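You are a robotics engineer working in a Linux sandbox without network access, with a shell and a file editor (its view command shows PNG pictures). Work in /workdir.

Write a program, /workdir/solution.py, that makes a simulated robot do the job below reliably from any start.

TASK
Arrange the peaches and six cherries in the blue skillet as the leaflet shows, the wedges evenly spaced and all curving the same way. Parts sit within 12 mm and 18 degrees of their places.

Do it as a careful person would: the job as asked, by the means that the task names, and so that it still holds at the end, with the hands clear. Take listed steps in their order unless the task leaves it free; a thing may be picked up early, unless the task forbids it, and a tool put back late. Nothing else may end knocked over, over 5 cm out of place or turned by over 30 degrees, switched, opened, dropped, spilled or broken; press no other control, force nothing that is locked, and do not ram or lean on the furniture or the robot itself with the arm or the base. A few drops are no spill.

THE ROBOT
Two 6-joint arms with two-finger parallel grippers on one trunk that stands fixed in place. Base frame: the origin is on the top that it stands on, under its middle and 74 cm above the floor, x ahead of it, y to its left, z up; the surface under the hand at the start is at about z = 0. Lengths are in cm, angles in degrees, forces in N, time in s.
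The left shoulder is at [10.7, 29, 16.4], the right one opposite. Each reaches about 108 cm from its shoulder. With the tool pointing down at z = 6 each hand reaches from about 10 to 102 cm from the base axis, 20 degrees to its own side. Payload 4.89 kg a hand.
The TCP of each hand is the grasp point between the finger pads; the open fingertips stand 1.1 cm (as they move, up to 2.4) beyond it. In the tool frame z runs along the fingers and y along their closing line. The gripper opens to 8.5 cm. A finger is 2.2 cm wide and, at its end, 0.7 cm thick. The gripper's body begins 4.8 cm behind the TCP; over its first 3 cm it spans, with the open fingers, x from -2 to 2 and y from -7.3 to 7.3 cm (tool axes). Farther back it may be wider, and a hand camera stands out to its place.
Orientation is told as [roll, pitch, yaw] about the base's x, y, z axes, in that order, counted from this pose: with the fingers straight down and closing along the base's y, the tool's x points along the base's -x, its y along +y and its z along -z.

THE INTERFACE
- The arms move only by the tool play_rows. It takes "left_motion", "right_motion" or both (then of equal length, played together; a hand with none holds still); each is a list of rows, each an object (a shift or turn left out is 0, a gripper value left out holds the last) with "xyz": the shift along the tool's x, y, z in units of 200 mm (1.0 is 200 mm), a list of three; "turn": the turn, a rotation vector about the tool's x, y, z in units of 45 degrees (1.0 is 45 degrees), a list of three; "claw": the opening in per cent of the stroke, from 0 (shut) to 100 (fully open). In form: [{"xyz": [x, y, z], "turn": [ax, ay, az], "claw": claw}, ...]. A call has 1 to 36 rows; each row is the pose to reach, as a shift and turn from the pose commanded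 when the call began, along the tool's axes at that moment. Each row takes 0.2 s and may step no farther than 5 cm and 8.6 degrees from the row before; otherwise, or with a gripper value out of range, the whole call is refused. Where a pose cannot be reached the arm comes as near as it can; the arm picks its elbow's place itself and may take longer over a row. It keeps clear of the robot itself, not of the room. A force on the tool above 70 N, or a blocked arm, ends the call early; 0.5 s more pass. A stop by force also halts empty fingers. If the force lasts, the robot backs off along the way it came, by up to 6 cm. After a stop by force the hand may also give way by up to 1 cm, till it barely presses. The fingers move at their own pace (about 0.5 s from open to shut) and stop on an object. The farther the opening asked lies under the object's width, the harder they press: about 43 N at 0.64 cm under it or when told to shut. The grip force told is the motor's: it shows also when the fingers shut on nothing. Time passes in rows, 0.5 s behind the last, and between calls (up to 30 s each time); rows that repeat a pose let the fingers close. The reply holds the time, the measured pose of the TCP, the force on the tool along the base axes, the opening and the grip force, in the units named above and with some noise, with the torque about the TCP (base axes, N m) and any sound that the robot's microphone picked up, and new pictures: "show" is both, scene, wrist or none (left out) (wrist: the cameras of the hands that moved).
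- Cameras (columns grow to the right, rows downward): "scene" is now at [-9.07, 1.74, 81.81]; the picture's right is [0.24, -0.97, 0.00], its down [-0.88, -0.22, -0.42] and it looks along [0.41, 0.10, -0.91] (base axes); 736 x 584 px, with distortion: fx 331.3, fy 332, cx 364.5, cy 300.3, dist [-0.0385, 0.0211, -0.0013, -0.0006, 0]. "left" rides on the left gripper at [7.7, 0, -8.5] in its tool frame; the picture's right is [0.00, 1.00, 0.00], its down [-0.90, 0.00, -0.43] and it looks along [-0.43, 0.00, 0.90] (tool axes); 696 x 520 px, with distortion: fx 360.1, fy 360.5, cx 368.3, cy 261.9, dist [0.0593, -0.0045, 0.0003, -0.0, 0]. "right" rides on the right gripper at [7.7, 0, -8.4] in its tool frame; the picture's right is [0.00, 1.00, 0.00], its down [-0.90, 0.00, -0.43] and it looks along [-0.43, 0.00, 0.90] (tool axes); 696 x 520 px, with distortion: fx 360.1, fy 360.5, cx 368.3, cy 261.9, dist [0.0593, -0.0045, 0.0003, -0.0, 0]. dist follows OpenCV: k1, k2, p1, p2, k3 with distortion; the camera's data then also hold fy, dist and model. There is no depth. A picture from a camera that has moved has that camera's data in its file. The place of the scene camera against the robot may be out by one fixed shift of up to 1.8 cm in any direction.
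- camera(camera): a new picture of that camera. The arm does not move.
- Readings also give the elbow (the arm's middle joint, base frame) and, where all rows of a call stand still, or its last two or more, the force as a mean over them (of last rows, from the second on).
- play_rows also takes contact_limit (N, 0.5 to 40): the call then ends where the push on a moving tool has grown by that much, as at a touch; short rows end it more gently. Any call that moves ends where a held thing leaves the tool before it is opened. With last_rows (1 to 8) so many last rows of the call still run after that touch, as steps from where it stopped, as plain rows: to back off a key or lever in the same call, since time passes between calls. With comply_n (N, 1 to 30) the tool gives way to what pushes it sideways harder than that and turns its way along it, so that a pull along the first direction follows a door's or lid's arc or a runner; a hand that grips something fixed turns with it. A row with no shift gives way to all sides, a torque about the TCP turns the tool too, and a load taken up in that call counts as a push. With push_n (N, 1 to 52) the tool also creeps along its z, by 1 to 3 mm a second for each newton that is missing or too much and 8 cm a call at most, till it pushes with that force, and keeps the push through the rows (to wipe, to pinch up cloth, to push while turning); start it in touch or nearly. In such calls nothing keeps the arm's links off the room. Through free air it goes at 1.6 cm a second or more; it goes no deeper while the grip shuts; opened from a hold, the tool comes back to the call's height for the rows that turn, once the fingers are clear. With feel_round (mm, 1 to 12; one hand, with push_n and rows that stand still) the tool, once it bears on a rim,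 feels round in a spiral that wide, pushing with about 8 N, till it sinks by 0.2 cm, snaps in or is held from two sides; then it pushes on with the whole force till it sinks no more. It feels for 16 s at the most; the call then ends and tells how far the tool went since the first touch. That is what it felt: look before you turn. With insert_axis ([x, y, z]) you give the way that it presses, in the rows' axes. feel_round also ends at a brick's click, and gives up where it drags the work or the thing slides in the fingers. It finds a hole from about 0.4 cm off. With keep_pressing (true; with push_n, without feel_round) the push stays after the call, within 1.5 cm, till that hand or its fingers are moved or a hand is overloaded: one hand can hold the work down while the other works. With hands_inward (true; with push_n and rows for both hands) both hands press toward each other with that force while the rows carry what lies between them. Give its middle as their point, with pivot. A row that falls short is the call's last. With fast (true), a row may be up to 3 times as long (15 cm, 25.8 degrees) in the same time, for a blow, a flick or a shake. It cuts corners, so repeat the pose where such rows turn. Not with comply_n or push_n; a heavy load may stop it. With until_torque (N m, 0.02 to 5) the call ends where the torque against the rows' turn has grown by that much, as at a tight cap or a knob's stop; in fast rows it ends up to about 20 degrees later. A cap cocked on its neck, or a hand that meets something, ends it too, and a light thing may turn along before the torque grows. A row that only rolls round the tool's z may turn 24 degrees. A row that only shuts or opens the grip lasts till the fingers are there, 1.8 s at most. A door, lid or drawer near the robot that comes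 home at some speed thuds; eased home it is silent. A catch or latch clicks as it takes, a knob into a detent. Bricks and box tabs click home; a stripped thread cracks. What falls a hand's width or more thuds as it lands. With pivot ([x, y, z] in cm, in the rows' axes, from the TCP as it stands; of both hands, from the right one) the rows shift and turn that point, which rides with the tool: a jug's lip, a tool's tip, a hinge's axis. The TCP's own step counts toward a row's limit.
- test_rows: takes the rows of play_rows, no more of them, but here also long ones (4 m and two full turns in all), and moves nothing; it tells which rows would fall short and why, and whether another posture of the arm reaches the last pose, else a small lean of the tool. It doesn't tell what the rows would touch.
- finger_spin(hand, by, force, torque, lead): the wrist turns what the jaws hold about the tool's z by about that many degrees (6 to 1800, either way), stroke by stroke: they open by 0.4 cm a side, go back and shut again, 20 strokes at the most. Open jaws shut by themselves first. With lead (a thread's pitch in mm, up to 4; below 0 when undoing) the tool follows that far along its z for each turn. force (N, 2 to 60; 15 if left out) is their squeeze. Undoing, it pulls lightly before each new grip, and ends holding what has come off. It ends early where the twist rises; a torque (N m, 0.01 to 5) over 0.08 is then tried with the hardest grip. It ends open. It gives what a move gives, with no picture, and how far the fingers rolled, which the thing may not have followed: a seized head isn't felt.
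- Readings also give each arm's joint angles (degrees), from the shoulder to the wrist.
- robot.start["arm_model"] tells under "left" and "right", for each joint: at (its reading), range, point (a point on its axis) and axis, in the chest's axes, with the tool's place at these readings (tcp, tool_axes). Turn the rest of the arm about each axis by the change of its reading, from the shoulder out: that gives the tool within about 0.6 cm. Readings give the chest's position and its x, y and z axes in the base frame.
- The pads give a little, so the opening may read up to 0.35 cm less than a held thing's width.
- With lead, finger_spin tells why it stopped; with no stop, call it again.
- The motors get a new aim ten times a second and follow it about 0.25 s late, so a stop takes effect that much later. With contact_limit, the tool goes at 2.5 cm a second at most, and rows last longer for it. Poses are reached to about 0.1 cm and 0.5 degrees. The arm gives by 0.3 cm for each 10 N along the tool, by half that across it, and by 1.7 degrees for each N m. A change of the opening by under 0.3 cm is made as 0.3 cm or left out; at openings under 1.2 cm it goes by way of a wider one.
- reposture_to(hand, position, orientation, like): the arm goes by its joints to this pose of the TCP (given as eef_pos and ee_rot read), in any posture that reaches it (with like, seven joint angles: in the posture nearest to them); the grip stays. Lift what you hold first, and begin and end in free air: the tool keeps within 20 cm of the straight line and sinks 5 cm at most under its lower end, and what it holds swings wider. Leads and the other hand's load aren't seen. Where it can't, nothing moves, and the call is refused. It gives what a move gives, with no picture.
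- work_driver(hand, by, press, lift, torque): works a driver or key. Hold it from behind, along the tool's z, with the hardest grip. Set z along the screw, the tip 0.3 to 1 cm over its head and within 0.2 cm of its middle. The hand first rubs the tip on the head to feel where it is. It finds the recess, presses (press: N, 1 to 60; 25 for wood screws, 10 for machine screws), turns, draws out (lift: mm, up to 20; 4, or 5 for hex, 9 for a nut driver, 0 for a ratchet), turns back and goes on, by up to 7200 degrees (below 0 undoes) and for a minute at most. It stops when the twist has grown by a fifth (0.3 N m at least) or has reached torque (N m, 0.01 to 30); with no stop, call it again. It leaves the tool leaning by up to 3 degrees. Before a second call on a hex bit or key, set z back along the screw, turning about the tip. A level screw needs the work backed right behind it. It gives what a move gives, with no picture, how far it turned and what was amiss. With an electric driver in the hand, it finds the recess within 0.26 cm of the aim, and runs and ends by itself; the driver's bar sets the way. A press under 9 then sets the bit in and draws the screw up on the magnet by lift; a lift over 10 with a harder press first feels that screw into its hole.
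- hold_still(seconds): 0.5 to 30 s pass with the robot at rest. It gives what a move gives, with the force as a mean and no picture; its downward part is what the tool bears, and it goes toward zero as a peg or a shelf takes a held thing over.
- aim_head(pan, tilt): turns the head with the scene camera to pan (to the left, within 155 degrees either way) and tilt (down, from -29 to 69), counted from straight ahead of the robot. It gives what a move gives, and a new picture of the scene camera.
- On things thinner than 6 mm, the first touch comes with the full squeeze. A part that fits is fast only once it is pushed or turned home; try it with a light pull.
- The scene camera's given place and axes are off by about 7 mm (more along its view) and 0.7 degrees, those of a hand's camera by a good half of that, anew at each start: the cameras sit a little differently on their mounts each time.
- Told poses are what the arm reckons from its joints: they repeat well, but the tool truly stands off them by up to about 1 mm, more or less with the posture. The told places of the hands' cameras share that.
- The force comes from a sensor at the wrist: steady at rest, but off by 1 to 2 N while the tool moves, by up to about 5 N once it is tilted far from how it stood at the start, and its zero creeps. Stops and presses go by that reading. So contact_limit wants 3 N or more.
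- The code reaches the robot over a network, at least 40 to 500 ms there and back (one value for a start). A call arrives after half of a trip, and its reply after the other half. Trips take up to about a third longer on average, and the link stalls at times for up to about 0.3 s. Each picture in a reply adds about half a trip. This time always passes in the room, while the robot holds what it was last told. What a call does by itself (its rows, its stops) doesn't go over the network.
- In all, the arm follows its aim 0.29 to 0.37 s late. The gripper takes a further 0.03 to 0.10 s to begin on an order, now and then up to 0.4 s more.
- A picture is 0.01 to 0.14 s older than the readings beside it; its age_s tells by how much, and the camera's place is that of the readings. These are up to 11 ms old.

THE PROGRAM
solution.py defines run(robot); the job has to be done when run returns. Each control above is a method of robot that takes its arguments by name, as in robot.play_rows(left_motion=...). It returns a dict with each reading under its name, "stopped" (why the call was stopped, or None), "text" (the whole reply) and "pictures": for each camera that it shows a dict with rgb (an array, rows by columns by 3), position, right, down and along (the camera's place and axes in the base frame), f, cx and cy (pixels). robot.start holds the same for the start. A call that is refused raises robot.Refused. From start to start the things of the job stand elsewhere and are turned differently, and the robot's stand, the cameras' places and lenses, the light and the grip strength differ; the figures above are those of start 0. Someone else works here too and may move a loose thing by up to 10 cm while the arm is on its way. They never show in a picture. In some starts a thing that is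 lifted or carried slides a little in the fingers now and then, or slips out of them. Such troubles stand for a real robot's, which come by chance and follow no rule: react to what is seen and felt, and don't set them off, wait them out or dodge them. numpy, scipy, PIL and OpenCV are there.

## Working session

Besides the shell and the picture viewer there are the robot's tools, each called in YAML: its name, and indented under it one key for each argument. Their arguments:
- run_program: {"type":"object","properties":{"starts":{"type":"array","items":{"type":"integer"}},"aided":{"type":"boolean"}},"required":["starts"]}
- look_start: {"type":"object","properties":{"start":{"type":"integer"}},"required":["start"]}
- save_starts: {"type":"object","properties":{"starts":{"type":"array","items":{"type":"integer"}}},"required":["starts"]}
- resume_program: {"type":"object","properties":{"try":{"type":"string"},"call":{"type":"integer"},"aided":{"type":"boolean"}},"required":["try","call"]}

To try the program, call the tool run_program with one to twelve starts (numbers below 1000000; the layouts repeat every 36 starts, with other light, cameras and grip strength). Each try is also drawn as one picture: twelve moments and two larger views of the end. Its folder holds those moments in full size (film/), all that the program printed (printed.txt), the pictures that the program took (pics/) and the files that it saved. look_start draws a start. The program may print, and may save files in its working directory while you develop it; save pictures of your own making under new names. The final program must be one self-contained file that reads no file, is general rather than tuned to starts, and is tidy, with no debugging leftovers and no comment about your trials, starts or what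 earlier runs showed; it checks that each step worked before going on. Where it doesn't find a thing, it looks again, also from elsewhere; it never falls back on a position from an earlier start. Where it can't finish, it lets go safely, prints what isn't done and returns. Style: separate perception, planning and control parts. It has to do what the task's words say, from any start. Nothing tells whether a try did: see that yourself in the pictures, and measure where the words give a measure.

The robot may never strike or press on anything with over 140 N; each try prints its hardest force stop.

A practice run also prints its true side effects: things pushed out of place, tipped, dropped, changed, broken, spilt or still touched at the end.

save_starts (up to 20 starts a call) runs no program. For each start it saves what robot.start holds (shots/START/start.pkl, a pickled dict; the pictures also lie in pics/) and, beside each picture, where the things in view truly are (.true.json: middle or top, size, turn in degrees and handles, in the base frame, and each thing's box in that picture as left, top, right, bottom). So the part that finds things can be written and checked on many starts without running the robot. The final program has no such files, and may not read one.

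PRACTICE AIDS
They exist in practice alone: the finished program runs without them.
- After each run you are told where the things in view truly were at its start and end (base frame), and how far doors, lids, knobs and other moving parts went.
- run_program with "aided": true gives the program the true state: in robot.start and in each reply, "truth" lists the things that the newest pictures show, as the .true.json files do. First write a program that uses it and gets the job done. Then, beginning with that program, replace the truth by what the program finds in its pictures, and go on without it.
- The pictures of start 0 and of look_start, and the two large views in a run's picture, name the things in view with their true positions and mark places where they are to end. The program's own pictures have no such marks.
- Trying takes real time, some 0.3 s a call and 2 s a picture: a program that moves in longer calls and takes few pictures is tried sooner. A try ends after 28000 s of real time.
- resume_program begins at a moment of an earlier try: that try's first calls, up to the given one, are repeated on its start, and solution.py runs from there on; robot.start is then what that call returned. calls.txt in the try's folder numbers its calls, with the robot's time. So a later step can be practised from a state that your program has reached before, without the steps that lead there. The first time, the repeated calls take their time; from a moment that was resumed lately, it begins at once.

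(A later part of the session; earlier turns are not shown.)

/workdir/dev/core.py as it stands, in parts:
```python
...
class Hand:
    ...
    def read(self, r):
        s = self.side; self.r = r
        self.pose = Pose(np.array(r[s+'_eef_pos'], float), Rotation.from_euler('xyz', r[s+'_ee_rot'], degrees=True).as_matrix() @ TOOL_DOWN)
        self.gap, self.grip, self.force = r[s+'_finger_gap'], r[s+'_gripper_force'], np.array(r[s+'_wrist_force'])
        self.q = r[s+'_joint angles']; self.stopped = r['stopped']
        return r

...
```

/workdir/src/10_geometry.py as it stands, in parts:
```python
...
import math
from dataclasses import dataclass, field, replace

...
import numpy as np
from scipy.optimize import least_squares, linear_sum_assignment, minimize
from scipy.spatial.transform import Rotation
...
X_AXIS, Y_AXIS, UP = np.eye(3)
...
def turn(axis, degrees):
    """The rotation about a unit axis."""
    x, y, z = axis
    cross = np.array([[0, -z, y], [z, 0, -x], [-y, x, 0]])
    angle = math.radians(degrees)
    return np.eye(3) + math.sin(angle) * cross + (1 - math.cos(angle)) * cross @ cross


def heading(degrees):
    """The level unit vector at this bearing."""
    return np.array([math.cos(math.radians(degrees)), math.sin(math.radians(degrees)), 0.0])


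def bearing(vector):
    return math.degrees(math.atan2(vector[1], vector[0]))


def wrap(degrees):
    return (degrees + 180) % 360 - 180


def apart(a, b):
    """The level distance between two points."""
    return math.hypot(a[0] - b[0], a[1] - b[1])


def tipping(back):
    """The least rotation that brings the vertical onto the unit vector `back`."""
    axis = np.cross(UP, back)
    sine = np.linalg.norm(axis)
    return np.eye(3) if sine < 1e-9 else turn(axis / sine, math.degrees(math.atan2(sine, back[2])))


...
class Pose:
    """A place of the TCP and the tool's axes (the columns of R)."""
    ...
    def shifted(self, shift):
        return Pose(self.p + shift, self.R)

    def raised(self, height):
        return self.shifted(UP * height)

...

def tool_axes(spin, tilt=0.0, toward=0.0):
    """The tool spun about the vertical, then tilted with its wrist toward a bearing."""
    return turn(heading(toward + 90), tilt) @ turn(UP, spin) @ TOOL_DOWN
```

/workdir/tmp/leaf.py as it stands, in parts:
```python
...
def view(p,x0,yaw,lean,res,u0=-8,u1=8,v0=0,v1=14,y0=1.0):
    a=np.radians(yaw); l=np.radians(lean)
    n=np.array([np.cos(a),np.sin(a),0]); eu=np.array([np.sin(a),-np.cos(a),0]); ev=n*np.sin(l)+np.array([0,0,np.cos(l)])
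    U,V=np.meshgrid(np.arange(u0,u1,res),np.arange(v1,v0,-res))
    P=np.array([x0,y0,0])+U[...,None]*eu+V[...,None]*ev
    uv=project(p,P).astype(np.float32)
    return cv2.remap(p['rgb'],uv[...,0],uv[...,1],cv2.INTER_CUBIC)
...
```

View /workdir/tmp/a.png

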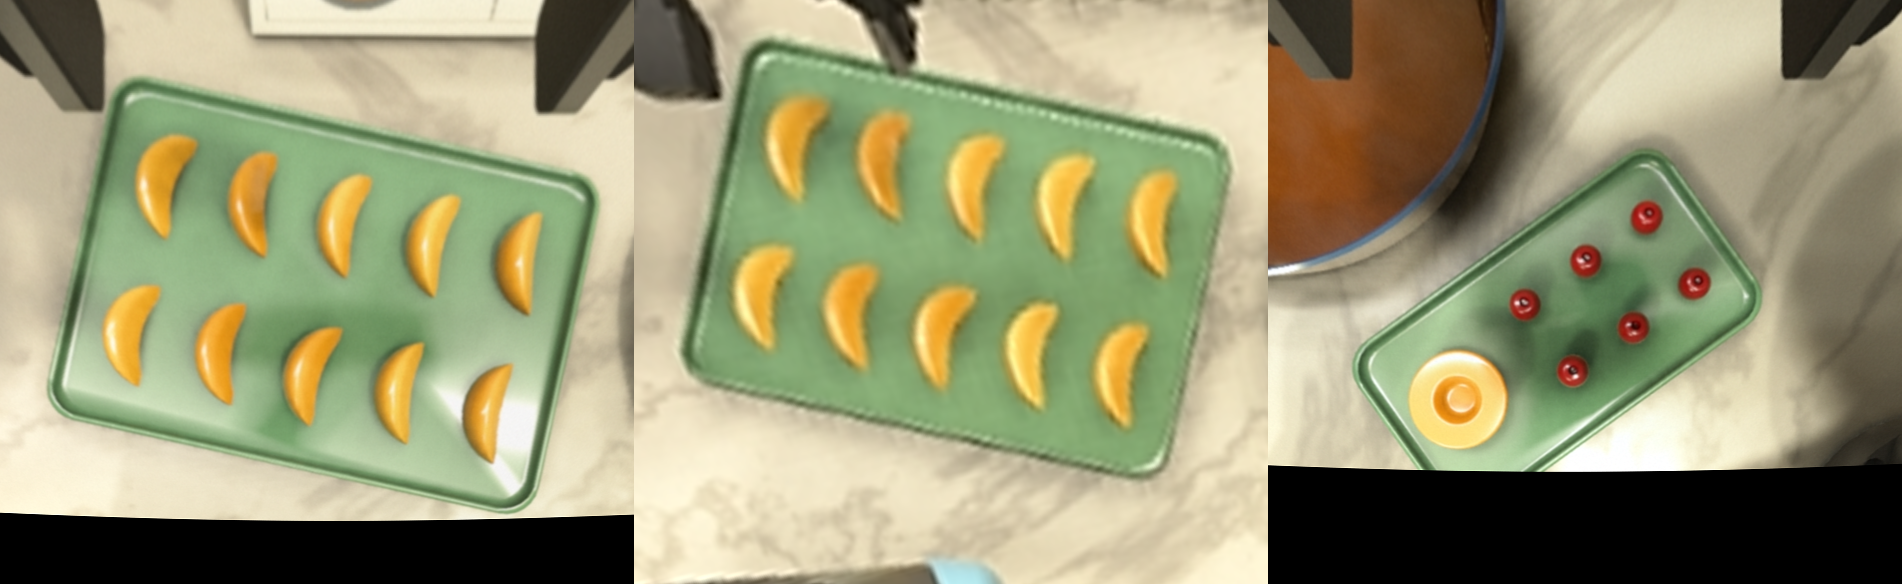

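```bash
cd /workdir && python3 - <<'E'
s=open('src/10_geometry.py').read()
s=s.replace("from scipy.optimize import least_squares, linear_sum_assignment, minimize","from scipy.optimize import least_squares, minimize")
s=s.rstrip()+'''


def around(count):
    """So many level unit vectors, evenly spread from bearing 0."""
    angles = np.linspace(0, 2 * math.pi, count, endpoint=False)
    return np.column_stack([np.cos(angles), np.sin(angles), np.zeros(count)])


def inside_by(polygon, point):
    """How far a point lies inside a level polygon; below zero if it lies outside."""
    return cv2.pointPolygonTest(np.float32(polygon[:, :2]), (float(point[0]), float(point[1])), True)


def along_outline(polygon, spacing):
    """Points on the sides of a closed polygon, no farther apart than the spacing."""
    return np.vstack([np.linspace(a, b, math.ceil(apart(a, b) / spacing) + 1)
                      for a, b in zip(polygon, np.roll(polygon, -1, axis=0))])
'''
open('src/10_geometry.py','w').write(s)
E
cat > src/20_things.py <<'E'


# ======================================================================================
# The things and the leaflet's pattern
# ======================================================================================

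RIM_RADIUS, RIM_HEIGHT, RIM_WIDTH = 13.2, 5.9, 0.5
CARAMEL_RADIUS, CARAMEL_HEIGHT = 12.5, 0.9
HANDLE_REACH, HANDLE_HEIGHT = 25.8, 5.0
TRAY_FLOOR, TRAY_RIM_HEIGHT, TRAY_RIM_WIDTH = 0.5, 1.4, 0.8


def wedge_surface():
    """A wedge that lies on a cut face, its length along x and its rounded back toward +y."""
    x = np.linspace(-3.1, 3.1, 15)[:, None]
    outer = np.sqrt(3.2 ** 2 - x ** 2) - 0.62
    inner = np.minimum(outer, 0.6 * (1 - (x / 3.1) ** 2))
    radius = np.hstack([inner, (inner + outer) / 2, outer, outer, outer, outer, (inner + outer) / 2, inner])
    angle = np.radians([0, 0, 0, 17, 33, 50, 50, 50])
    return np.dstack([x + 0 * radius, radius * np.cos(angle) - 1.18, radius * np.sin(angle)])


def round_surface(profile):
    """The body that a list of (radius, height) sweeps about the vertical."""
    return np.array([around(20) * radius + UP * height for radius, height in profile])


@dataclass(frozen=True, eq=False)
class Kind:
    """A kind of fruit: its shape (as rings of points) and the openings of the jaws for it."""
    name: str
    surface: np.ndarray
    open_gap: float
    near_gap: float
    held_gap: float
    asked_gap: float
    release_gap: float


HALF = Kind('peach half', round_surface([(0.9, 0), (1.9, 0.6), (2.55, 1.4), (2.8, 2.3), (1.5, 2.3)]),
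            open_gap=7.0, near_gap=5.8, held_gap=5.1, asked_gap=4.7, release_gap=6.6)
WEDGE = Kind('peach wedge', wedge_surface(),
             open_gap=3.0, near_gap=1.9, held_gap=1.55, asked_gap=1.25, release_gap=2.4)
CHERRY = Kind('cherry', round_surface([(0.35, 0), (0.8, 0.35), (0.95, 0.85), (0.8, 1.35), (0.4, 1.7)]),
              open_gap=2.8, near_gap=2.15, held_gap=1.7, asked_gap=1.45, release_gap=2.3)


@dataclass(eq=False)
class Piece:
    """A piece of fruit, or a place for one. `at` is the point that it rests on."""
    kind: Kind
    at: np.ndarray
    yaw: float = 0.0

    def surface(self):
        return self.at + self.kind.surface @ turn(UP, self.yaw).T


@dataclass
class Skillet:
    centre: np.ndarray
    handle: float

    def place(self, kind, radius, angle, height=CARAMEL_HEIGHT):
        direction = self.handle + angle
        return Piece(kind, self.centre + radius * heading(direction) + UP * height, direction)

    def pattern(self):
        """The places of the leaflet, grouped into its steps; angles count from the handle."""
        return [[self.place(HALF, 0, 0)],
                [self.place(WEDGE, 7.8, angle) for angle in range(0, 360, 36)],
                [self.place(CHERRY, 0, 0, CARAMEL_HEIGHT + 2.0)]
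                + [self.place(CHERRY, 10.3, angle) for angle in range(18, 360, 72)]]


@dataclass
class World:
    """What is known of the worktop. A tray is given by its four corners."""
    skillet: Skillet
    trays: list = field(default_factory=list)
    pieces: list = field(default_factory=list)

    def floor_at(self, point):
        if apart(point, self.skillet.centre) < RIM_RADIUS:
            return CARAMEL_HEIGHT
        return TRAY_FLOOR if any(inside_by(tray, point) > 0 for tray in self.trays) else 0.0

    def dishes_outline(self):
        """The convex outline round the skillet and the trays."""
        points = np.vstack([self.skillet.centre + around(24) * (RIM_RADIUS + RIM_WIDTH), *self.trays])
        return points[cv2.convexHull(np.float32(points[:, :2]), returnPoints=False)[:, 0]]

    def nearest(self, kind, point, within):
        near = [piece for piece in self.pieces if piece.kind is kind and apart(piece.at, point) < within]
        return min(near, key=lambda piece: apart(piece.at, point), default=None)
E
cat > src/30_pictures.py <<'E'


# ======================================================================================
# Perception
# ======================================================================================

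class Picture:
    """A camera's picture, with the means to go between its pixels and places in the room.

    `misfit` corrects the camera's told place: a shift and a rotation vector in its own axes.
    `white` is the colour that the pale worktop has for this camera.
    """

    def __init__(self, data, misfit=np.zeros(6), white=None):
        self.data = data
        told = np.column_stack([data['right'], data['down'], data['along']])
        self.position = data['position'] + told @ misfit[:3]
        self.axes = told @ Rotation.from_rotvec(misfit[3:], degrees=True).as_matrix()
        self.lens = np.array([[data['f'], 0, data['cx']], [0, data.get('fy', data['f']), data['cy']], [0, 0, 1]])
        self.distortion = np.array(data.get('dist', np.zeros(5)), float)
        self.rgb = data['rgb']
        self.white = self.worktop_colour() if white is None else white

    @cached_property
    def colour(self):
        """The picture with the worktop's colour as (1, 1, 1)."""
        return cv2.GaussianBlur(np.float32(self.rgb / self.white), (0, 0), 0.7)

    def worktop_colour(self):
        colours = self.sample(np.float32(self.rgb), level_grid(WORKTOP, 0, 1.0)).reshape(-1, 3)
        colours = colours[colours.max(axis=1) < 250]
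        return np.median(colours[colours.min(axis=1) >= np.median(colours.min(axis=1))], axis=0)

    def project(self, points):
        """The pixels of these points; far outside the picture for points that lie out of view."""
        local = (points - self.position) @ self.axes
        depth = np.maximum(local[..., 2], 1e-3)
        x, y = np.clip(local[..., 0] / depth, -2, 2), np.clip(local[..., 1] / depth, -2, 2)
        k1, k2, p1, p2, k3 = self.distortion
        r2 = x * x + y * y
        radial = 1 + r2 * (k1 + r2 * (k2 + r2 * k3))
        bent = np.stack([x * radial + 2 * p1 * x * y + p2 * (r2 + 2 * x * x),
                         y * radial + 2 * p2 * x * y + p1 * (r2 + 2 * y * y)], axis=-1)
        return np.where((r2 < 3)[..., None], bent * np.diag(self.lens)[:2] + self.lens[:2, 2], -1000)

    def on_level(self, pixels, height):
        """The points at this height that the pixels show."""
        flat = cv2.undistortPoints(np.float64(pixels).reshape(-1, 1, 2), self.lens, self.distortion)[:, 0]
        rays = np.column_stack([flat, np.ones(len(flat))]) @ self.axes.T
        return self.position + rays * ((height - self.position[2]) / rays[:, 2])[:, None]

    def sample(self, image, points):
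        """The values of an image at a two-dimensional array of points; NaN where out of view."""
        pixels = np.float32(self.project(points))
        return cv2.remap(image, pixels, None, cv2.INTER_LINEAR, borderValue=(math.nan,) * 4)


WORKTOP = (0, 70, -60, 60)


def level_grid(bounds, height, spacing):
    x, y = np.meshgrid(np.arange(*bounds[:2], spacing), np.arange(*bounds[2:], spacing), indexing='ij')
    return np.dstack([x, y, np.full(x.shape, float(height))])


def disc(inner, outer):
    """A kernel that takes the mean over a ring with these radii in pixels."""
    radius = np.hypot(*np.mgrid[-outer:outer + 1, -outer:outer + 1])
    ring = np.float32((radius >= inner) & (radius <= outer))
    return ring / ring.sum()


def blueness(picture):
    red, _, blue = cv2.split(picture.colour)
    return np.maximum(blue - 1.15 * red, 0)


# ---------------------------------------------------------------- the skillet

def spot_skillet(picture):
    """The rough middle of the skillet, as a warm-coloured disc in a dark ring; or None."""
    grid = level_grid(WORKTOP, RIM_HEIGHT - 1, 0.5)
    colour = picture.sample(picture.colour, grid)
    warm = np.float32(colour[..., 0] > 1.8 * colour[..., 2] + 0.05)
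    dark = np.float32(colour[..., 0] < 0.3)
    score = cv2.filter2D(warm, -1, disc(0, 18)) * cv2.filter2D(dark, -1, disc(24, 27))
    best = np.unravel_index(np.argmax(score), score.shape)
    return grid[best] * [1, 1, 0] if score[best] > 0.25 else None


def rim_pixels(picture, centre, search):
    """The pixels where the skillet's inside meets its blue rim, sought round a rough middle."""
    radii = RIM_RADIUS + np.arange(-search, search + 0.5, 0.04)
    points = centre + UP * RIM_HEIGHT + around(120)[:, None] * radii[:, None]
    blue = cv2.GaussianBlur(picture.sample(blueness(picture), points), (9, 1), 1.5)
    found = []
    for profile, line in zip(blue, points):
        if np.isnan(profile).any() or profile.max() < 0.07:
            continue
        first = np.argmax(profile > profile.max() / 2)
        if first > 0:
            share = (profile.max() / 2 - profile[first - 1]) / (profile[first] - profile[first - 1])
            found.append(line[first - 1] + share * (line[first] - line[first - 1]))
    return picture.project(np.reshape(found, (-1, 3)))


def rim_errors(picture, pixels, centre):
    return np.hypot(*(picture.on_level(pixels, RIM_HEIGHT)[:, :2] - centre[:2]).T) - RIM_RADIUS


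def fit_rim(picture, centre, search):
    """The middle of the rim that is seen near a rough middle, or None if too little of it fits."""
    for width, tolerance in ((search, 0.4), (0.7, 0.15)):
        pixels = rim_pixels(picture, centre, width)
        if len(pixels) < 20:
            return None
        fit = least_squares(lambda xy: rim_errors(picture, pixels, xy), centre[:2], loss='cauchy', f_scale=tolerance)
        centre = np.append(fit.x, 0)
    return centre if np.sum(np.abs(fit.fun) < 0.3) >= 20 else None


def find_handle(picture, centre):
    """The bearing of the skillet's handle, or None if the picture does not show it."""
    directions = around(720)
    points = centre + UP * HANDLE_HEIGHT + directions[:, None] * np.arange(15.5, 21, 0.25)[:, None]
    blue = picture.sample(blueness(picture), points)
    share = np.mean(blue > 0.06, axis=1)
    offsets = np.arange(-24, 25)
    windows = (np.arange(720)[:, None] + offsets) % 720
    scores = share[windows] @ np.where(np.abs(offsets) < 8, 1 / 15, np.where(np.abs(offsets) > 14, -1 / 20, 0))
    window = windows[np.argmax(scores)]
    if scores.max() < 0.7 or np.isnan(blue[window]).any():
        return None
    return bearing(share[window] @ directions[window])


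def calibrate(views, centre):
    """A hand camera's misfit and the skillet's middle, from several views of the rim."""
    misfit = np.zeros(6)
    for search in (1.5, 0.6):
        pictures = [Picture(view.data, misfit, view.white) for view in views]
        rims = [(picture, rim_pixels(picture, centre, search)) for picture in pictures]

        def errors(x):
            parts = [rim_errors(Picture(picture.data, x[:6], picture.white), pixels, x[6:]) / 0.06
                     for picture, pixels in rims if len(pixels)]
            return np.concatenate(parts + [x[:6] / 0.3])

        fit = least_squares(errors, np.r_[misfit, centre[:2]], loss='cauchy', f_scale=3 * search)
        misfit, centre = fit.x[:6], np.append(fit.x[6:], 0)
    return misfit, centre


# ---------------------------------------------------------------- the trays

def find_trays(picture):
    """The corners of the green trays, as far as the picture shows them."""
    spacing = 0.15
    grid = level_grid(WORKTOP, TRAY_RIM_HEIGHT, spacing)
    red, green, blue = cv2.split(picture.sample(picture.colour, grid))
    mask = np.uint8((green > 1.12 * red + 0.02) & (green > 1.04 * blue))
    mask = cv2.morphologyEx(mask, cv2.MORPH_OPEN, np.ones((3, 3)))
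    mask = cv2.morphologyEx(mask, cv2.MORPH_CLOSE, np.ones((7, 7)))
    trays = []
    for contour in cv2.findContours(mask, cv2.RETR_EXTERNAL, cv2.CHAIN_APPROX_SIMPLE)[0]:
        if cv2.contourArea(contour) * spacing ** 2 > 50:
            corners = cv2.boxPoints(cv2.minAreaRect(contour))[:, ::-1] * spacing + grid[0, 0, :2]
            trays.append(np.column_stack([corners, np.zeros(4)]))
    return trays
E
sed -i 's/^from dataclasses import dataclass, field, replace/from dataclasses import dataclass, field, replace\nfrom functools import cached_property/' src/10_geometry.py
cat > tmp/lib.py <<'E'
import glob,pickle,json,sys,time
exec(''.join(open(f).read() for f in sorted(glob.glob('/workdir/src/*.py'))))
np.set_printoptions(precision=2,suppress=True,linewidth=200)
def start(i): return pickle.load(open(f'/workdir/shots/{i}/start.pkl','rb'))
def things(s):
    T={}
    for f in glob.glob(f'/workdir/shots/{s}/pics/*.true.json'):
        d=json.load(open(f)); d=d if isinstance(d,list) else d.get('things',d)
        for t in d: T[(t['name'],tuple(t['centre']))]=t
    return list(T.values())
def load(png):
    d={k:(np.array(v) if isinstance(v,list) else v) for k,v in json.load(open(png[:-4]+'.json')).items()}
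    d['rgb']=cv2.imread(png)[:,:,::-1].copy(); return d
def sheet(ims,k,path='/workdir/tmp/a.png',scale=1):
    ims=list(ims)
    while len(ims)%k: ims.append(np.zeros_like(ims[0]))
    im=np.vstack([np.hstack(ims[i:i+k]) for i in range(0,len(ims),k)])
    if scale!=1: im=cv2.resize(im,None,fx=scale,fy=scale,interpolation=cv2.INTER_AREA if scale<1 else cv2.INTER_NEAREST)
    cv2.imwrite(path,im[:,:,::-1] if im.ndim==3 else im)
E
cat > tmp/t1.py <<'E'
exec(open('/workdir/tmp/lib.py').read())
for i in range(36):
    S=start(i); t=time.time(); p=Picture(S['pictures']['scene']); c0=spot_skillet(p); c=fit_rim(p,c0,2.0)
    if c is None: print(i,'no rim',c0,len(rim_pixels(p,c0,2))); c=c0
    px=rim_pixels(p,c,0.7); e=rim_errors(p,px,c)
    h=find_handle(p,c); T=find_trays(p)
    print(i,c0[:2],c[:2],len(px),'%.2f %.2f'%(np.median(e),e.std()),h and round(h,1),[(T_.mean(0)[:2].round(0).tolist(),round(apart(T_[0],T_[1]),1),round(apart(T_[1],T_[2]),1)) for T_ in T],'%.2f'%(time.time()-t))
E
python3 tmp/t1.py
```

```text
0 [36.5 -3. ] [36.23 -2.74] 29 0.04 0.15 -40.9 [([40.0, 31.0], 21.0, 29.9), ([21.0, -19.0], 23.1, 12.5)] 0.10
1 [37.5  6. ] [37.08  6.29] 32 0.11 0.28 -40.6 [([38.0, 40.0], 21.5, 27.9), ([24.0, -25.0], 12.9, 23.3)] 0.08
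2 [36. -2.] [36.2 -1.6] 66 0.18 0.31 -42.8 [([39.0, -29.0], 23.2, 12.8), ([30.0, 34.0], 21.7, 31.2)] 0.05
3 no rim [30.  -7.5  0. ] 8
3 [30.  -7.5] [30.  -7.5] 8 0.15 0.20 -41.7 [([34.0, 28.0], 20.9, 29.8), ([27.0, -40.0], 22.9, 12.2)] 0.05
4 [29.5 -7.5] [29.66 -7.65] 42 0.02 0.12 -40.9 [([26.0, -35.0], 23.1, 12.5), ([31.0, 28.0], 21.1, 29.9)] 0.05
5 [35.5  1.5] [35.26  1.7 ] 77 0.24 0.26 -39.7 [([35.0, 35.0], 30.7, 21.8), ([29.0, -24.0], 23.2, 12.8)] 0.05
6 [29.5 -1.5] [29.31 -1.55] 28 0.03 0.08 -41.0 [([34.0, 32.0], 21.1, 30.0), ([26.0, -27.0], 12.3, 22.9)] 0.04
7 [33.  -2.5] [33.24 -2.29] 50 -0.01 0.06 -40.3 [([38.0, -35.0], 12.4, 23.0), ([26.0, 31.0], 29.9, 21.0)] 0.05
8 [33.5  7. ] [33.41  7.2 ] 61 -0.08 0.07 -40.2 [([34.0, 43.0], 28.8, 20.9), ([20.0, -16.0], 12.3, 22.7)] 0.05
9 no rim [34. -2.  0.] 18
9 [34. -2.] [34. -2.] 18 -0.17 0.12 -41.4 [([36.0, 30.0], 29.8, 21.0), ([22.0, -27.0], 22.3, 12.3)] 0.04
10 [36.  -2.5] [35.74 -2.21] 36 0.05 0.20 -40.9 [([37.0, -36.0], 23.5, 12.7), ([29.0, 31.0], 21.5, 30.4)] 0.04
11 no rim [36. -4.  0.] 22
11 [36. -4.] [36. -4.] 23 0.47 0.49 -41.5 [([30.0, 28.0], 21.3, 30.2), ([26.0, -29.0], 12.7, 23.2)] 0.05
12 [29.  -8.5] [29.37 -8.7 ] 102 0.03 0.07 -40.5 [([24.0, -37.0], 23.5, 12.6), ([30.0, 24.0], 21.0, 29.8)] 0.05
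13 [34.  -2.5] [34.75 -2.75] 55 -0.06 0.08 -40.4 [([40.0, 29.0], 30.0, 21.1), ([25.0, -27.0], 12.3, 22.6)] 0.05
14 [33.5  6.5] [33.3   6.54] 68 -0.08 0.15 -40.3 [([33.0, 39.0], 25.4, 21.0), ([15.0, -20.0], 22.7, 12.3)] 0.05
15 [35.5  8. ] [35.52  8.41] 39 0.03 0.29 -40.9 [([41.0, 44.0], 21.7, 30.6), ([22.0, -21.0], 23.4, 12.7)] 0.05
16 [32.5 -3. ] [32.63 -3.35] 38 -0.05 0.22 -40.9 [([32.0, 29.0], 29.6, 20.7), ([26.0, -34.0], 22.4, 12.1)] 0.05
17 [35.  -2.5] [35.6  -2.17] 44 0.09 0.12 -40.9 [([34.0, 32.0], 21.0, 30.0), ([22.0, -31.0], 23.0, 12.5)] 0.05
18 no rim [27.5 -2.5  0. ] 6
18 [27.5 -2.5] [27.5 -2.5] 6 -0.32 0.11 -40.7 [([30.0, -29.0], 22.4, 11.8), ([29.0, 32.0], 20.4, 29.1)] 0.04
19 [35.  7.] [34.95  7.26] 47 0.09 0.23 -41.3 [([33.0, 41.0], 12.0, 30.4), ([18.0, -22.0], 12.7, 23.3)] 0.05
20 [33.5 -2.5] [33.62 -2.45] 26 0.04 0.09 -42.3 [([32.0, -36.0], 12.4, 22.9), ([32.0, 33.0], 21.2, 30.4)] 0.04
21 [30.5 -2. ] [30.42 -1.72] 73 0.10 0.11 -41.2 [([28.0, 33.0], 30.2, 21.3), ([28.0, -29.0], 23.2, 12.5)] 0.05
22 [30.  -3.5] [29.79 -3.56] 67 0.19 0.18 -40.3 [([33.0, -31.0], 23.3, 12.7), ([31.0, 29.0], 21.5, 30.7)] 0.05
23 no rim [35.5  8.   0. ] 19
23 [35.5  8. ] [35.5  8. ] 19 0.10 0.14 -41.9 [([34.0, 42.0], 14.6, 29.7), ([21.0, -14.0], 23.0, 12.5)] 0.04
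24 [30. -8.] [30.05 -7.95] 28 0.02 0.19 -40.9 [([33.0, -36.0], 23.5, 12.4), ([29.0, 24.0], 21.2, 29.9)] 0.04
25 [32.5 -4. ] [33.79 -4.15] 89 0.15 0.11 -41.2 [([29.0, 31.0], 21.2, 30.3), ([19.0, -24.0], 23.3, 12.6)] 0.05
26 no rim [34.5 -7.5  0. ] 19
26 [34.5 -7.5] [34.5 -7.5] 19 -0.26 0.23 -40.7 [([41.0, -40.0], 12.3, 22.6), ([37.0, 24.0], 29.7, 20.8)] 0.04
27 no rim [35.5  2.   0. ] 7
27 [35.5  2. ] [35.5  2. ] 7 -0.47 0.13 -42.2 [([35.0, 35.0], 29.7, 20.9), ([28.0, -31.0], 12.3, 22.8)] 0.04
28 [34.5  2.5] [33.99  2.49] 46 0.07 0.18 -40.9 [([30.0, 37.0], 21.2, 30.5), ([15.0, -23.0], 12.5, 23.1)] 0.04
29 [31.  -8.5] [31.36 -8.64] 78 0.02 0.07 -41.1 [([25.0, -36.0], 12.5, 22.9), ([28.0, 27.0], 21.0, 29.9)] 0.05
30 [34.5 -1.5] [34.58 -1.55] 33 -0.04 0.07 -40.2 [([28.0, 33.0], 29.6, 20.8), ([26.0, -29.0], 12.5, 22.7)] 0.05
31 [34.5  9.5] [34.49  9.73] 50 0.06 0.13 -39.9 [([35.0, 42.0], 29.0, 21.5), ([22.0, -19.0], 12.6, 23.0)] 0.05
32 [33.  -4.5] [33.21 -4.54] 72 -0.04 0.11 -41.0 [([29.0, -36.0], 22.9, 12.3), ([29.0, 31.0], 20.9, 29.6)] 0.05
33 [29.  -7.5] [28.84 -7.66] 34 -0.06 0.10 -42.1 [([28.0, -37.0], 22.8, 12.2), ([30.0, 28.0], 29.6, 20.9)] 0.05
34 [35.5 -8. ] [35.06 -8.22] 77 0.19 0.12 -41.1 [([23.0, -32.0], 12.8, 12.7), ([27.0, 24.0], 30.2, 21.4)] 0.05
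35 [32.5 -1.5] [32.43 -1.4 ] 71 0.00 0.05 -40.6 [([31.0, -35.0], 12.5, 22.9), ([25.0, 31.0], 21.0, 30.1)] 0.05
```

```bash
cd /workdir && cat runs/*/printed.txt | grep -a -i "stop" | sed 's/[0-9.]\+/N/g' | cut -c1-200 | sort | uniq -c | sort -rn | head -20; cat runs/*/calls.txt | sed 's/[0-9.]\+/N/g' | cut -c1-200 | sort | uniq -c | sort -rn | head -20; cat runs/*/printed.txt | grep -a -i "fall short" | sed 's/[0-9.]\+/N/g' | cut -c1-330 | sort | uniq -c | sort -rn | head -8
```

```text
     15   STOP stopped in row N (right hand): the held thing left the tool; the commanded pose is now the measured one
      4 l None err [-N -N  N] gap N grip N F [N, -N, N] stopped in row N (left hand): the held thing left the tool; the commanded pose is now the 
      3 [N, -N, N] (N, N, N) {'stopped': None, 'text': "right hand would fall short: row N (row N: the arm would meet the robot's body; short by N cm and N degrees; no clear posture reaches the last pose from
      2 l None err [-N -N -N] gap N grip N F [N, -N, -N] stopped in row N (left hand): the held thing left the tool; the commanded pose is now the 
      2 [N, -N, N] (N, N, N) {'stopped': None, 'text': 'every row is in reach', 'every row is in reach': ''} N
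      2   STOP stopped in row N (left hand): the held thing left the tool; the commanded pose is now the measured one
      1 stopped in row N (left hand): the force on the tool changed by as much as was asked; the commanded pose now lies on the row's line, as far along as the tool got
      1 r caramel err [N N N] gap N grip N F [N, N, N] stopped in row N (right hand): the force on the tool changed by as much as was asked; the
      1 left gN to [N  N   N] (N, N, -N) -> [N N  N ] [N, N, -N] gap N grip N F [N, N, N] q [N, -N, N, N, N, N, -N] stopped in row N (left hand): the held thing left the tool; the commanded pose is now the me
      1 left gN to [N  N    N] (N, N, -N) -> [N N  N] [-N, -N, -N] gap N grip N F [N, N, N] q [-N, -N, N, N, N, N, -N] stopped in row N (left hand): the force on the tool passed its limit at N N (the readings
      1 left None to [N N  N] (N, N, N) -> [N N  N ] [N, N, -N] gap N grip N F [N, -N, N] q [-N, -N, N, N, N, N, -N] stopped in row N (left hand): the force on the tool changed by as much as was asked; the co
      1 left None to [N  N   N] (N, N, -N) -> [N N  N] [-N, -N, -N] gap N grip N F [N, N, N] q [N, -N, N, N, N, N, N] stopped in row N (left hand): the held thing left the tool; the commanded pose is now the 
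      1 l lift err [-N -N -N] gap N grip N F [N, N, N] stopped in row N (left hand): the held thing left the tool; the commanded pose is now the 
      1 l lift err [ N  N   -N] gap N grip N F [N, -N, -N] stopped in row N (left hand): the held thing left the tool; the commanded pose is now the 
      1 l gN err [ N   -N  N  ] gap N grip N F [N, -N, N] stopped in row N (left hand): the held thing left the tool; the commanded pose is now the 
      1 l None err [N N N] gap N grip N F [N, -N, N] stopped in row N (left hand): the held thing left the tool; the commanded pose is now the
      1 l None err [N N N ] gap N grip N F [N, N, N] stopped in row N (left hand): the held thing left the tool; the commanded pose is now the 
      1 l None err [-N -N -N] gap N grip N F [-N, -N, -N] stopped in row N (left hand): the held thing left the tool; the commanded pose is now the 
      1 l None err [-N -N -N  ] gap N grip N F [N, -N, N] stopped in row N (left hand): the held thing left the tool; the commanded pose is now the
      1 l None err [-N -N -N  ] gap N grip N F [-N, -N, N] stopped in row N (left hand): the held thing left the tool; the commanded pose is now the 
   7004 N N s play_rows
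    506 N N s camera
    129 N N s test_rows
     79 N N s hold_still
      6 N N s finger_spin
      2 [N, -N, N] (N, N, N) {'stopped': None, 'text': "right hand would fall short: row N (row N: the arm would meet the robot's body; short by N cm and N degrees; no clear posture reaches the last pose from here; it does with the tool turned by [-N, N, N] degrees about the base axes)", 'right hand would fall short': "row N (row N: the
      1 [N, -N, N] (N, N, N) {'stopped': None, 'text': 'left hand would fall short: row N (row N: the arm would meet the other arm; short by N cm and N degrees; no clear posture reaches the last pose from here)', 'left hand would fall short': 'row N (row N: the arm would meet the other arm; short by N cm and N degrees; no clear posture 
      1 [N, -N, N] (N, N, N) {'stopped': None, 'text': "right hand would fall short: row N (row N: the arm would meet the robot's body; short by N cm and N degrees; no clear posture reaches the last pose from here; it does with the tool turned by [N, -N, N] degrees about the base axes)", 'right hand would fall short': "row N (row N: the
      1 [N, -N, N] (N, N, -N) {'stopped': None, 'text': "right hand would fall short: row N (row N: the arm would meet the robot's body; short by N cm and N degrees; no clear posture reaches the last pose from here; it does with the tool turned by [N, N, N] degrees about the base axes)", 'right hand would fall short': "row N (row N: the
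      1   no N N left hand would fall short: row N (row N: the arm would meet the robot's body; short by N cm and N degrees; no clear posture reaches the last pose
```

```bash
cd /workdir && cat > src/40_planning.py <<'E'


# ======================================================================================
# Planning
# ======================================================================================

TRAVEL_HEIGHT = 11.0
FINGER_HALF_WIDTH, FINGER_THICKNESS = 1.1, 0.7


# ---------------------------------------------------------------- the arms' reach

class Kinematics:
    """An arm's joints, from the robot's own model of it, in the posture that it starts in."""

    def __init__(self, model, chest):
        moving = [i for i, (low, high) in enumerate(model['range']) if high > low]
        self.zero = np.array(model['at'])[moving]
        self.limits = np.array(model['range'])[moving] + np.outer([5, 5, 9, 5, 5, 5], [1, -1])
        self.points = np.array(model['point'])[moving] + chest
        axes = np.array(model['axis'])[moving]
        self.axes = axes / np.linalg.norm(axes, axis=1)[:, None]
        self.tool = Pose(np.array(model['tcp']) + chest, np.array(model['tool_axes']).T)
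        self.base = self.points[0] * [1, 1, 0]

    def forward(self, joints):
        """The tool's pose, and a point on and the direction of each joint's axis."""
        R, shift, points, axes = np.eye(3), np.zeros(3), [], []
        for point, axis, angle in zip(self.points, self.axes, joints - self.zero):
            point, axis = R @ point + shift, R @ axis
            points.append(point)
            axes.append(axis)
            step = turn(axis, angle)
            R, shift = step @ R, step @ (shift - point) + point
        return Pose(R @ self.tool.p + shift, R @ self.tool.R), np.array(points), np.array(axes)

    def solve(self, pose):
        """The joint angles for a pose, whatever their limits; None if there are none."""
        joints = self.zero.copy()
        joints[0] += wrap(bearing(pose.p - self.base) - bearing(self.tool.p - self.base)) * self.axes[0, 2]
        for _ in range(30):
            now, points, axes = self.forward(joints)
            error = np.r_[pose.p - now.p, 30 * (now.back - pose.back)]
            if np.linalg.norm(error) < 0.05:
                roll = pose.R[:, 0] @ now.R[:, :2]
                joints[-1] = wrap(joints[-1] + bearing(roll) * np.sign(axes[-1] @ now.R[:, 2]))
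                return joints
            jacobian = np.vstack([np.cross(axes, now.p - points).T, 30 * np.cross(axes, -now.back).T])[:, :-1]
            step = np.degrees(np.linalg.solve(jacobian.T @ jacobian + np.eye(5), jacobian.T @ error))
            joints[:-1] += step * min(1, 30 / np.abs(step).max())
        return None

    def reaches(self, pose):
        joints = self.solve(pose)
        return joints is not None and bool(np.all((joints > self.limits[:, 0]) & (joints < self.limits[:, 1])))

    def between(self, a, b):
        """Poses on a straight line from a to b that spin the way round that the wrist allows."""
        from_joints, to_joints = self.solve(a), self.solve(b)
        spin = wrap(b.spin - a.spin)
        if from_joints is not None and to_joints is not None:
            change = (to_joints - from_joints) * np.sign(self.axes[:, 2])
            spin += 360 * round((change[0] + change[-1] - spin) / 360)
        count = max(1, math.ceil(abs(spin) / 40), math.ceil(apart(a.p, b.p) / 12))
        poses = []
        for share in np.arange(1, count + 1) / count:
            back = a.back + (b.back - a.back) * share
            axes = tipping(back / np.linalg.norm(back)) @ tool_axes(a.spin + spin * share)
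            poses.append(Pose(a.p + (b.p - a.p) * share, axes))
        return poses

    def routes(self, a, b):
        """Ways from a to b that go up, across and down; the lowest first."""
        for height, swerve in ((TRAVEL_HEIGHT, 0), (TRAVEL_HEIGHT + 7, 0), (TRAVEL_HEIGHT + 15, 0), (30, 6)):
            way = [hover(a, height)] + self.between(hover(a, height), hover(b, height))
            outward = [pose.shifted(swerve * heading(bearing(pose.p - self.base))) for pose in way[1:-1]]
            yield [way[0], *outward, way[-1], b]


def hover(pose, height=TRAVEL_HEIGHT):
    return pose.raised(max(0.0, height - pose.p[2]))


# ---------------------------------------------------------------- the hand's shape

def fingertip(gap):
    """How far the fingertips stand beyond the TCP at this opening; they swing on links."""
    link = 5.715
    return 2.4 - link + math.sqrt(link ** 2 - (gap / 2 - 0.5) ** 2)


def hand_boxes(gap):
    """The half of the hand at +y, as boxes (least x, y, z, most x, y, z) in the tool's axes."""
    pad, tip, side = gap / 2, fingertip(gap), FINGER_HALF_WIDTH
    return np.array([[-side, pad, tip - 0.8, side, pad + FINGER_THICKNESS, tip],
                     [-side, pad, tip - 4.4, side, pad + 1.3, tip - 0.8],
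                     [-1.4, pad, tip - 7.0, 1.4, pad + 3.1, tip - 4.4],
                     [-2.0, -1, -10.0, 2.0, 6.2 + 0.13 * gap, -5.6],
                     [-4.5, -1, -30.0, 4.5, 4.5, -8.0],
                     [4.0, -1, -12.5, 10.2, 2.5, -7.0]])


def clearance(pose, gap, points):
    """The least distance from the hand to these points; below zero where they lie inside it."""
    local = (points - pose.p) @ pose.R
    local[:, 1] = np.abs(local[:, 1])
    boxes = hand_boxes(gap)[:, None]
    beyond = np.maximum(boxes[..., :3] - local, local - boxes[..., 3:])
    distances = np.linalg.norm(np.maximum(beyond, 0), axis=-1) + np.minimum(beyond.max(axis=-1), 0)
    return distances.min(initial=10.0)


def fingertip_corners(R, gap):
    """The eight corners of the two fingertips, from the TCP."""
    return np.array([[x, side * (gap / 2 + y), fingertip(gap)] for x in (-FINGER_HALF_WIDTH, FINGER_HALF_WIDTH)
                     for side in (-1, 1) for y in (0, FINGER_THICKNESS)]) @ R.T


# ---------------------------------------------------------------- what is in the way

class Obstacles:
    """Points on all that a hand must keep off."""

    def __init__(self, world):
        centre, handle = world.skillet.centre, heading(world.skillet.handle)
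        wall = [centre + around(120) * radius + UP * height for radius, height in
                ((CARAMEL_RADIUS, 1.5), (12.8, 3.5), (RIM_RADIUS, RIM_HEIGHT),
                 (RIM_RADIUS + RIM_WIDTH, RIM_HEIGHT), (RIM_RADIUS + RIM_WIDTH, 3.0))]
        grip = [centre + np.outer(np.arange(RIM_RADIUS, HANDLE_REACH, 0.8), handle) + np.cross(UP, handle) * side
                + UP * height for side in (-1.6, 0, 1.6) for height in (2.5, RIM_HEIGHT)]
        rims = [along_outline(tray + 0.5 * np.sign(tray.mean(axis=0) - tray), 0.6) + UP * (TRAY_RIM_HEIGHT - 0.2)
                for tray in world.trays]
        self.dishes = np.vstack(wall + grip + rims)
        self.pieces = {piece: piece.surface().reshape(-1, 3) for piece in world.pieces}
        self.leaflet = self.leaflet_bound(world.dishes_outline())

    @staticmethod
    def leaflet_bound(outline):
        """The nearest that the leaflet can be, which leans back somewhere behind the dishes."""
        edge = along_outline(outline, 2.0)
        far_side = np.array([point for point in edge if inside_by(outline, point + X_AXIS) < -0.8])
        return np.vstack([far_side + X_AXIS * (0.5 + 0.38 * height) + UP * height for height in range(2, 27, 3)])

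    def near(self, point, moved):
        """The points near a place, but for those of the piece that is being moved."""
        points = np.vstack([self.dishes] + [surface for piece, surface in self.pieces.items() if piece is not moved])
        return points[np.hypot(*(points - point)[:, :2].T) < 14]

    def cost(self, pose, gap, moved):
        """How tight it is for the hand here; infinite if it does not fit."""
        room = clearance(pose, gap, self.near(pose.p, moved))
        if room < -0.35:
            return math.inf
        return 3 * max(0.0, 0.7 - room) + max(0.0, 0.5 - clearance(pose, gap, self.leaflet))


# ---------------------------------------------------------------- grasps

@dataclass(frozen=True)
class Hold:
    """How the jaws stand to a piece. Their spin and the bearing of their tilt count from its yaw."""
    spin: float
    tilt: float
    toward: float
    cost: float = 0.0


WEDGE_HOLDS = [Hold(0, 26, 90), Hold(180, 26, 90, cost=0.3)]
ROUND_HOLDS = [Hold(0, tilt, 0, cost=tilt / 15) for tilt in (0, 10, 20, 30, 38)]


def grasp_pose(piece, hold, gap):
    """The pose in which the jaws, at this opening, stand round a piece.

    A wedge would squirt out of upright jaws, so they lean toward its back, with the lower
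    fingertip on the floor. Round fruit is taken at its widest.
    """
    R = tool_axes(piece.yaw + hold.spin, hold.tilt, piece.yaw + hold.toward)
    if piece.kind is WEDGE:
        middle = piece.at + 0.3 * heading(piece.yaw + 90) - R[:, 2] * fingertip(gap)
        return Pose(np.append(middle[:2], piece.at[2] - fingertip_corners(R, gap)[:, 2].min()), R)
    height, depth = (2.2, 1.0) if piece.kind is HALF else (0.9, 0.45)
    tilt = math.radians(hold.tilt)
    depth = min(depth, (height - 0.15 - FINGER_HALF_WIDTH * math.sin(tilt)) / math.cos(tilt))
    return Pose(piece.at + UP * height - R[:, 2] * (fingertip(piece.kind.held_gap) - depth), R)


@dataclass(eq=False)
class Stance:
    """A way to stand the jaws round a piece or its place, turned as `piece` is."""
    piece: Piece
    hold: Hold
    pose: Pose
    cost: float


class Planner:
    """Chooses grasps for one arm. `can_go` asks the robot whether the arm gets to a pose."""

    def __init__(self, world, kinematics, can_go):
        self.kinematics, self.can_go = kinematics, can_go
        self.obstacles = Obstacles(world)
        self.checked = {}

    def stances(self, piece, hold, gap, moved, yaw_slack=(0,)):
        """The stances with this hold that fit, the best first. Round fruit may be taken from any side."""
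        outward = bearing(piece.at - self.kinematics.base)
        if piece.kind is WEDGE:
            options = [(piece.yaw + slack, abs(slack) / 3) for slack in yaw_slack]
        else:
            options = [(outward + spin, abs(spin) / 300) for spin in range(-180, 180, 15)]
        found = []
        for yaw, extra in options:
            turned = replace(piece, yaw=yaw)
            pose = grasp_pose(turned, hold, gap)
            found.append(Stance(turned, hold, pose, extra + self.obstacles.cost(pose, gap, moved)))
        return sorted((stance for stance in found if stance.cost < math.inf), key=lambda stance: stance.cost)

    def first_in_reach(self, stances):
        return next((stance for stance in stances
                     if self.kinematics.reaches(stance.pose) and self.can_go(stance.pose)), None)

    def pick_stance(self, piece, hold):
        if (piece, hold) not in self.checked:
            self.checked[piece, hold] = self.first_in_reach(self.stances(piece, hold, piece.kind.open_gap, piece))
        return self.checked[piece, hold]

    def place_stance(self, place, hold, moved):
        return self.first_in_reach(self.stances(place, hold, place.kind.release_gap, moved, (0, -3, 3, -6, 6)))

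    def transfer(self, pieces, place):
        """The piece to bring to a place and the stance to take it in; None if none can be brought."""
        for piece in pieces:
            best, least = None, math.inf
            for hold in WEDGE_HOLDS if piece.kind is WEDGE else ROUND_HOLDS:
                pick = hold.cost < least and self.pick_stance(piece, hold)
                put = pick and self.place_stance(place, hold, piece)
                if put and hold.cost + pick.cost + put.cost < least:
                    best, least = (piece, pick), hold.cost + pick.cost + put.cost
            if best:
                return best
        return None

    def view(self, point, height, spin):
        """An upright pose over a point, spun as near as can be to the spin asked; or None."""
        for lift in (0, 5, 10):
            for change in sorted(range(-180, 180, 20), key=abs):
                pose = Pose(np.append(point[:2], height + lift), tool_axes(spin + change))
                clear = clearance(pose, OPEN, self.obstacles.leaflet) > 0
                if clear and self.kinematics.reaches(pose) and self.can_go(pose):
                    return pose
        return None

    # A wedge whose back faces the arm's base is out of reach for the leaning jaws. A fingertip
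    # that pushes on its back, off the middle, turns it by about half of the arc that it sweeps.

    def needed_turn(self, wedge):
        """The least turn that brings a wedge into reach, or None."""
        for angle in sorted(set(range(-120, 121, 10)) - {0}, key=abs):
            shift = turn(UP, wedge.yaw + angle / 2) @ [0.04 * angle, -0.035 * abs(angle), 0]
            turned = Piece(WEDGE, wedge.at + shift, wedge.yaw + angle)
            if self.kinematics.reaches(grasp_pose(turned, WEDGE_HOLDS[0], WEDGE.open_gap)):
                return angle
        return None

    def push(self, wedge, angle):
        """The poses of a push that turns a wedge toward this angle, or None."""
        sense, sweep = -np.sign(angle), np.clip(abs(angle) / 0.47, 25, 45)
        contact, hub = np.array([2.07 * sense, 0.67, 0]), np.array([-1.25 * sense, 0.3, 0])
        path = [contact + [0.25 * sense, 0.6, 0]]
        path += [hub + turn(UP, -sense * swept) @ (contact - hub) for swept in np.linspace(0, sweep, 4)]
        path = wedge.at + np.array(path) @ turn(UP, wedge.yaw).T + UP * 0.15
        options = []
        for tilt, skew, flip in product((20, 28, 35), (0, -20, 20), (90, -90)):
            lean = wedge.yaw + 90 - sense * (90 - skew)
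            R = tool_axes(lean + flip, tilt, lean)
            corners = fingertip_corners(R, PUSH_GAP)
            lower = corners[np.argsort(corners[:, 2])[:4]]
            corner = lower[np.argmax(lower @ -heading(lean + sense * 45))]
            poses = [Pose(point - [*corner[:2], lower[:, 2].min()], R) for point in path]
            cost = max(self.obstacles.cost(pose, PUSH_GAP, wedge) for pose in (poses[0], poses[-1]))
            options.append((cost + tilt / 10 + abs(skew) / 40 + (skew > 0), poses))
        for cost, poses in sorted(options, key=lambda option: option[0]):
            ends = (poses[0], poses[-1])
            if cost < math.inf and all(map(self.kinematics.reaches, ends)) and all(map(self.can_go, ends)):
                return poses
        return None


OPEN, PUSH_GAP = 8.5, 6.0
E
sed -i 's/^from functools import cached_property/from functools import cached_property\nfrom itertools import product/' src/10_geometry.py
cat > tmp/t2.py <<'E'
exec(open('/workdir/tmp/lib.py').read())
def world_of(i):
    S=start(i); p=Picture(S['pictures']['scene']); c=spot_skillet(p); h=find_handle(p,c); T=things(i)
    W=[t for t in T if 'wedge' in t['name']]; H=[t for t in T if 'half' in t['name']][0]; C=[t for t in T if 'cherry' in t['name']]
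    y=H['yaw']; Z=turn(UP,y); hc=np.array(H['centre'])*[1,1,0]
    return S,c,h,W,H,C
if __name__=='__main__':
  for i in (0,1,19):
    S,c,h,W,H,C=world_of(i); Z=turn(UP,H['yaw']); print(H['yaw'],[ (Z.T@(np.array(t['centre'])-H['centre']))[:2] for t in C], len(W))
E
python3 tmp/t2.py
```

```text
-54.0 [array([ 6.12, -2.47]), array([10.56, -2.48]), array([14.94, -2.57]), array([6.15, 2.33]), array([10.59,  2.32])] 10
-118.0 [array([ 6.23, -2.35]), array([10.66, -2.37]), array([15.04, -2.31]), array([6.2 , 2.39]), array([10.59,  2.46])] 10
-95.0 [array([ 6.14, -2.47]), array([10.56, -2.49]), array([14.98, -2.5 ]), array([6.22, 2.35]), array([10.64,  2.34])] 10
```

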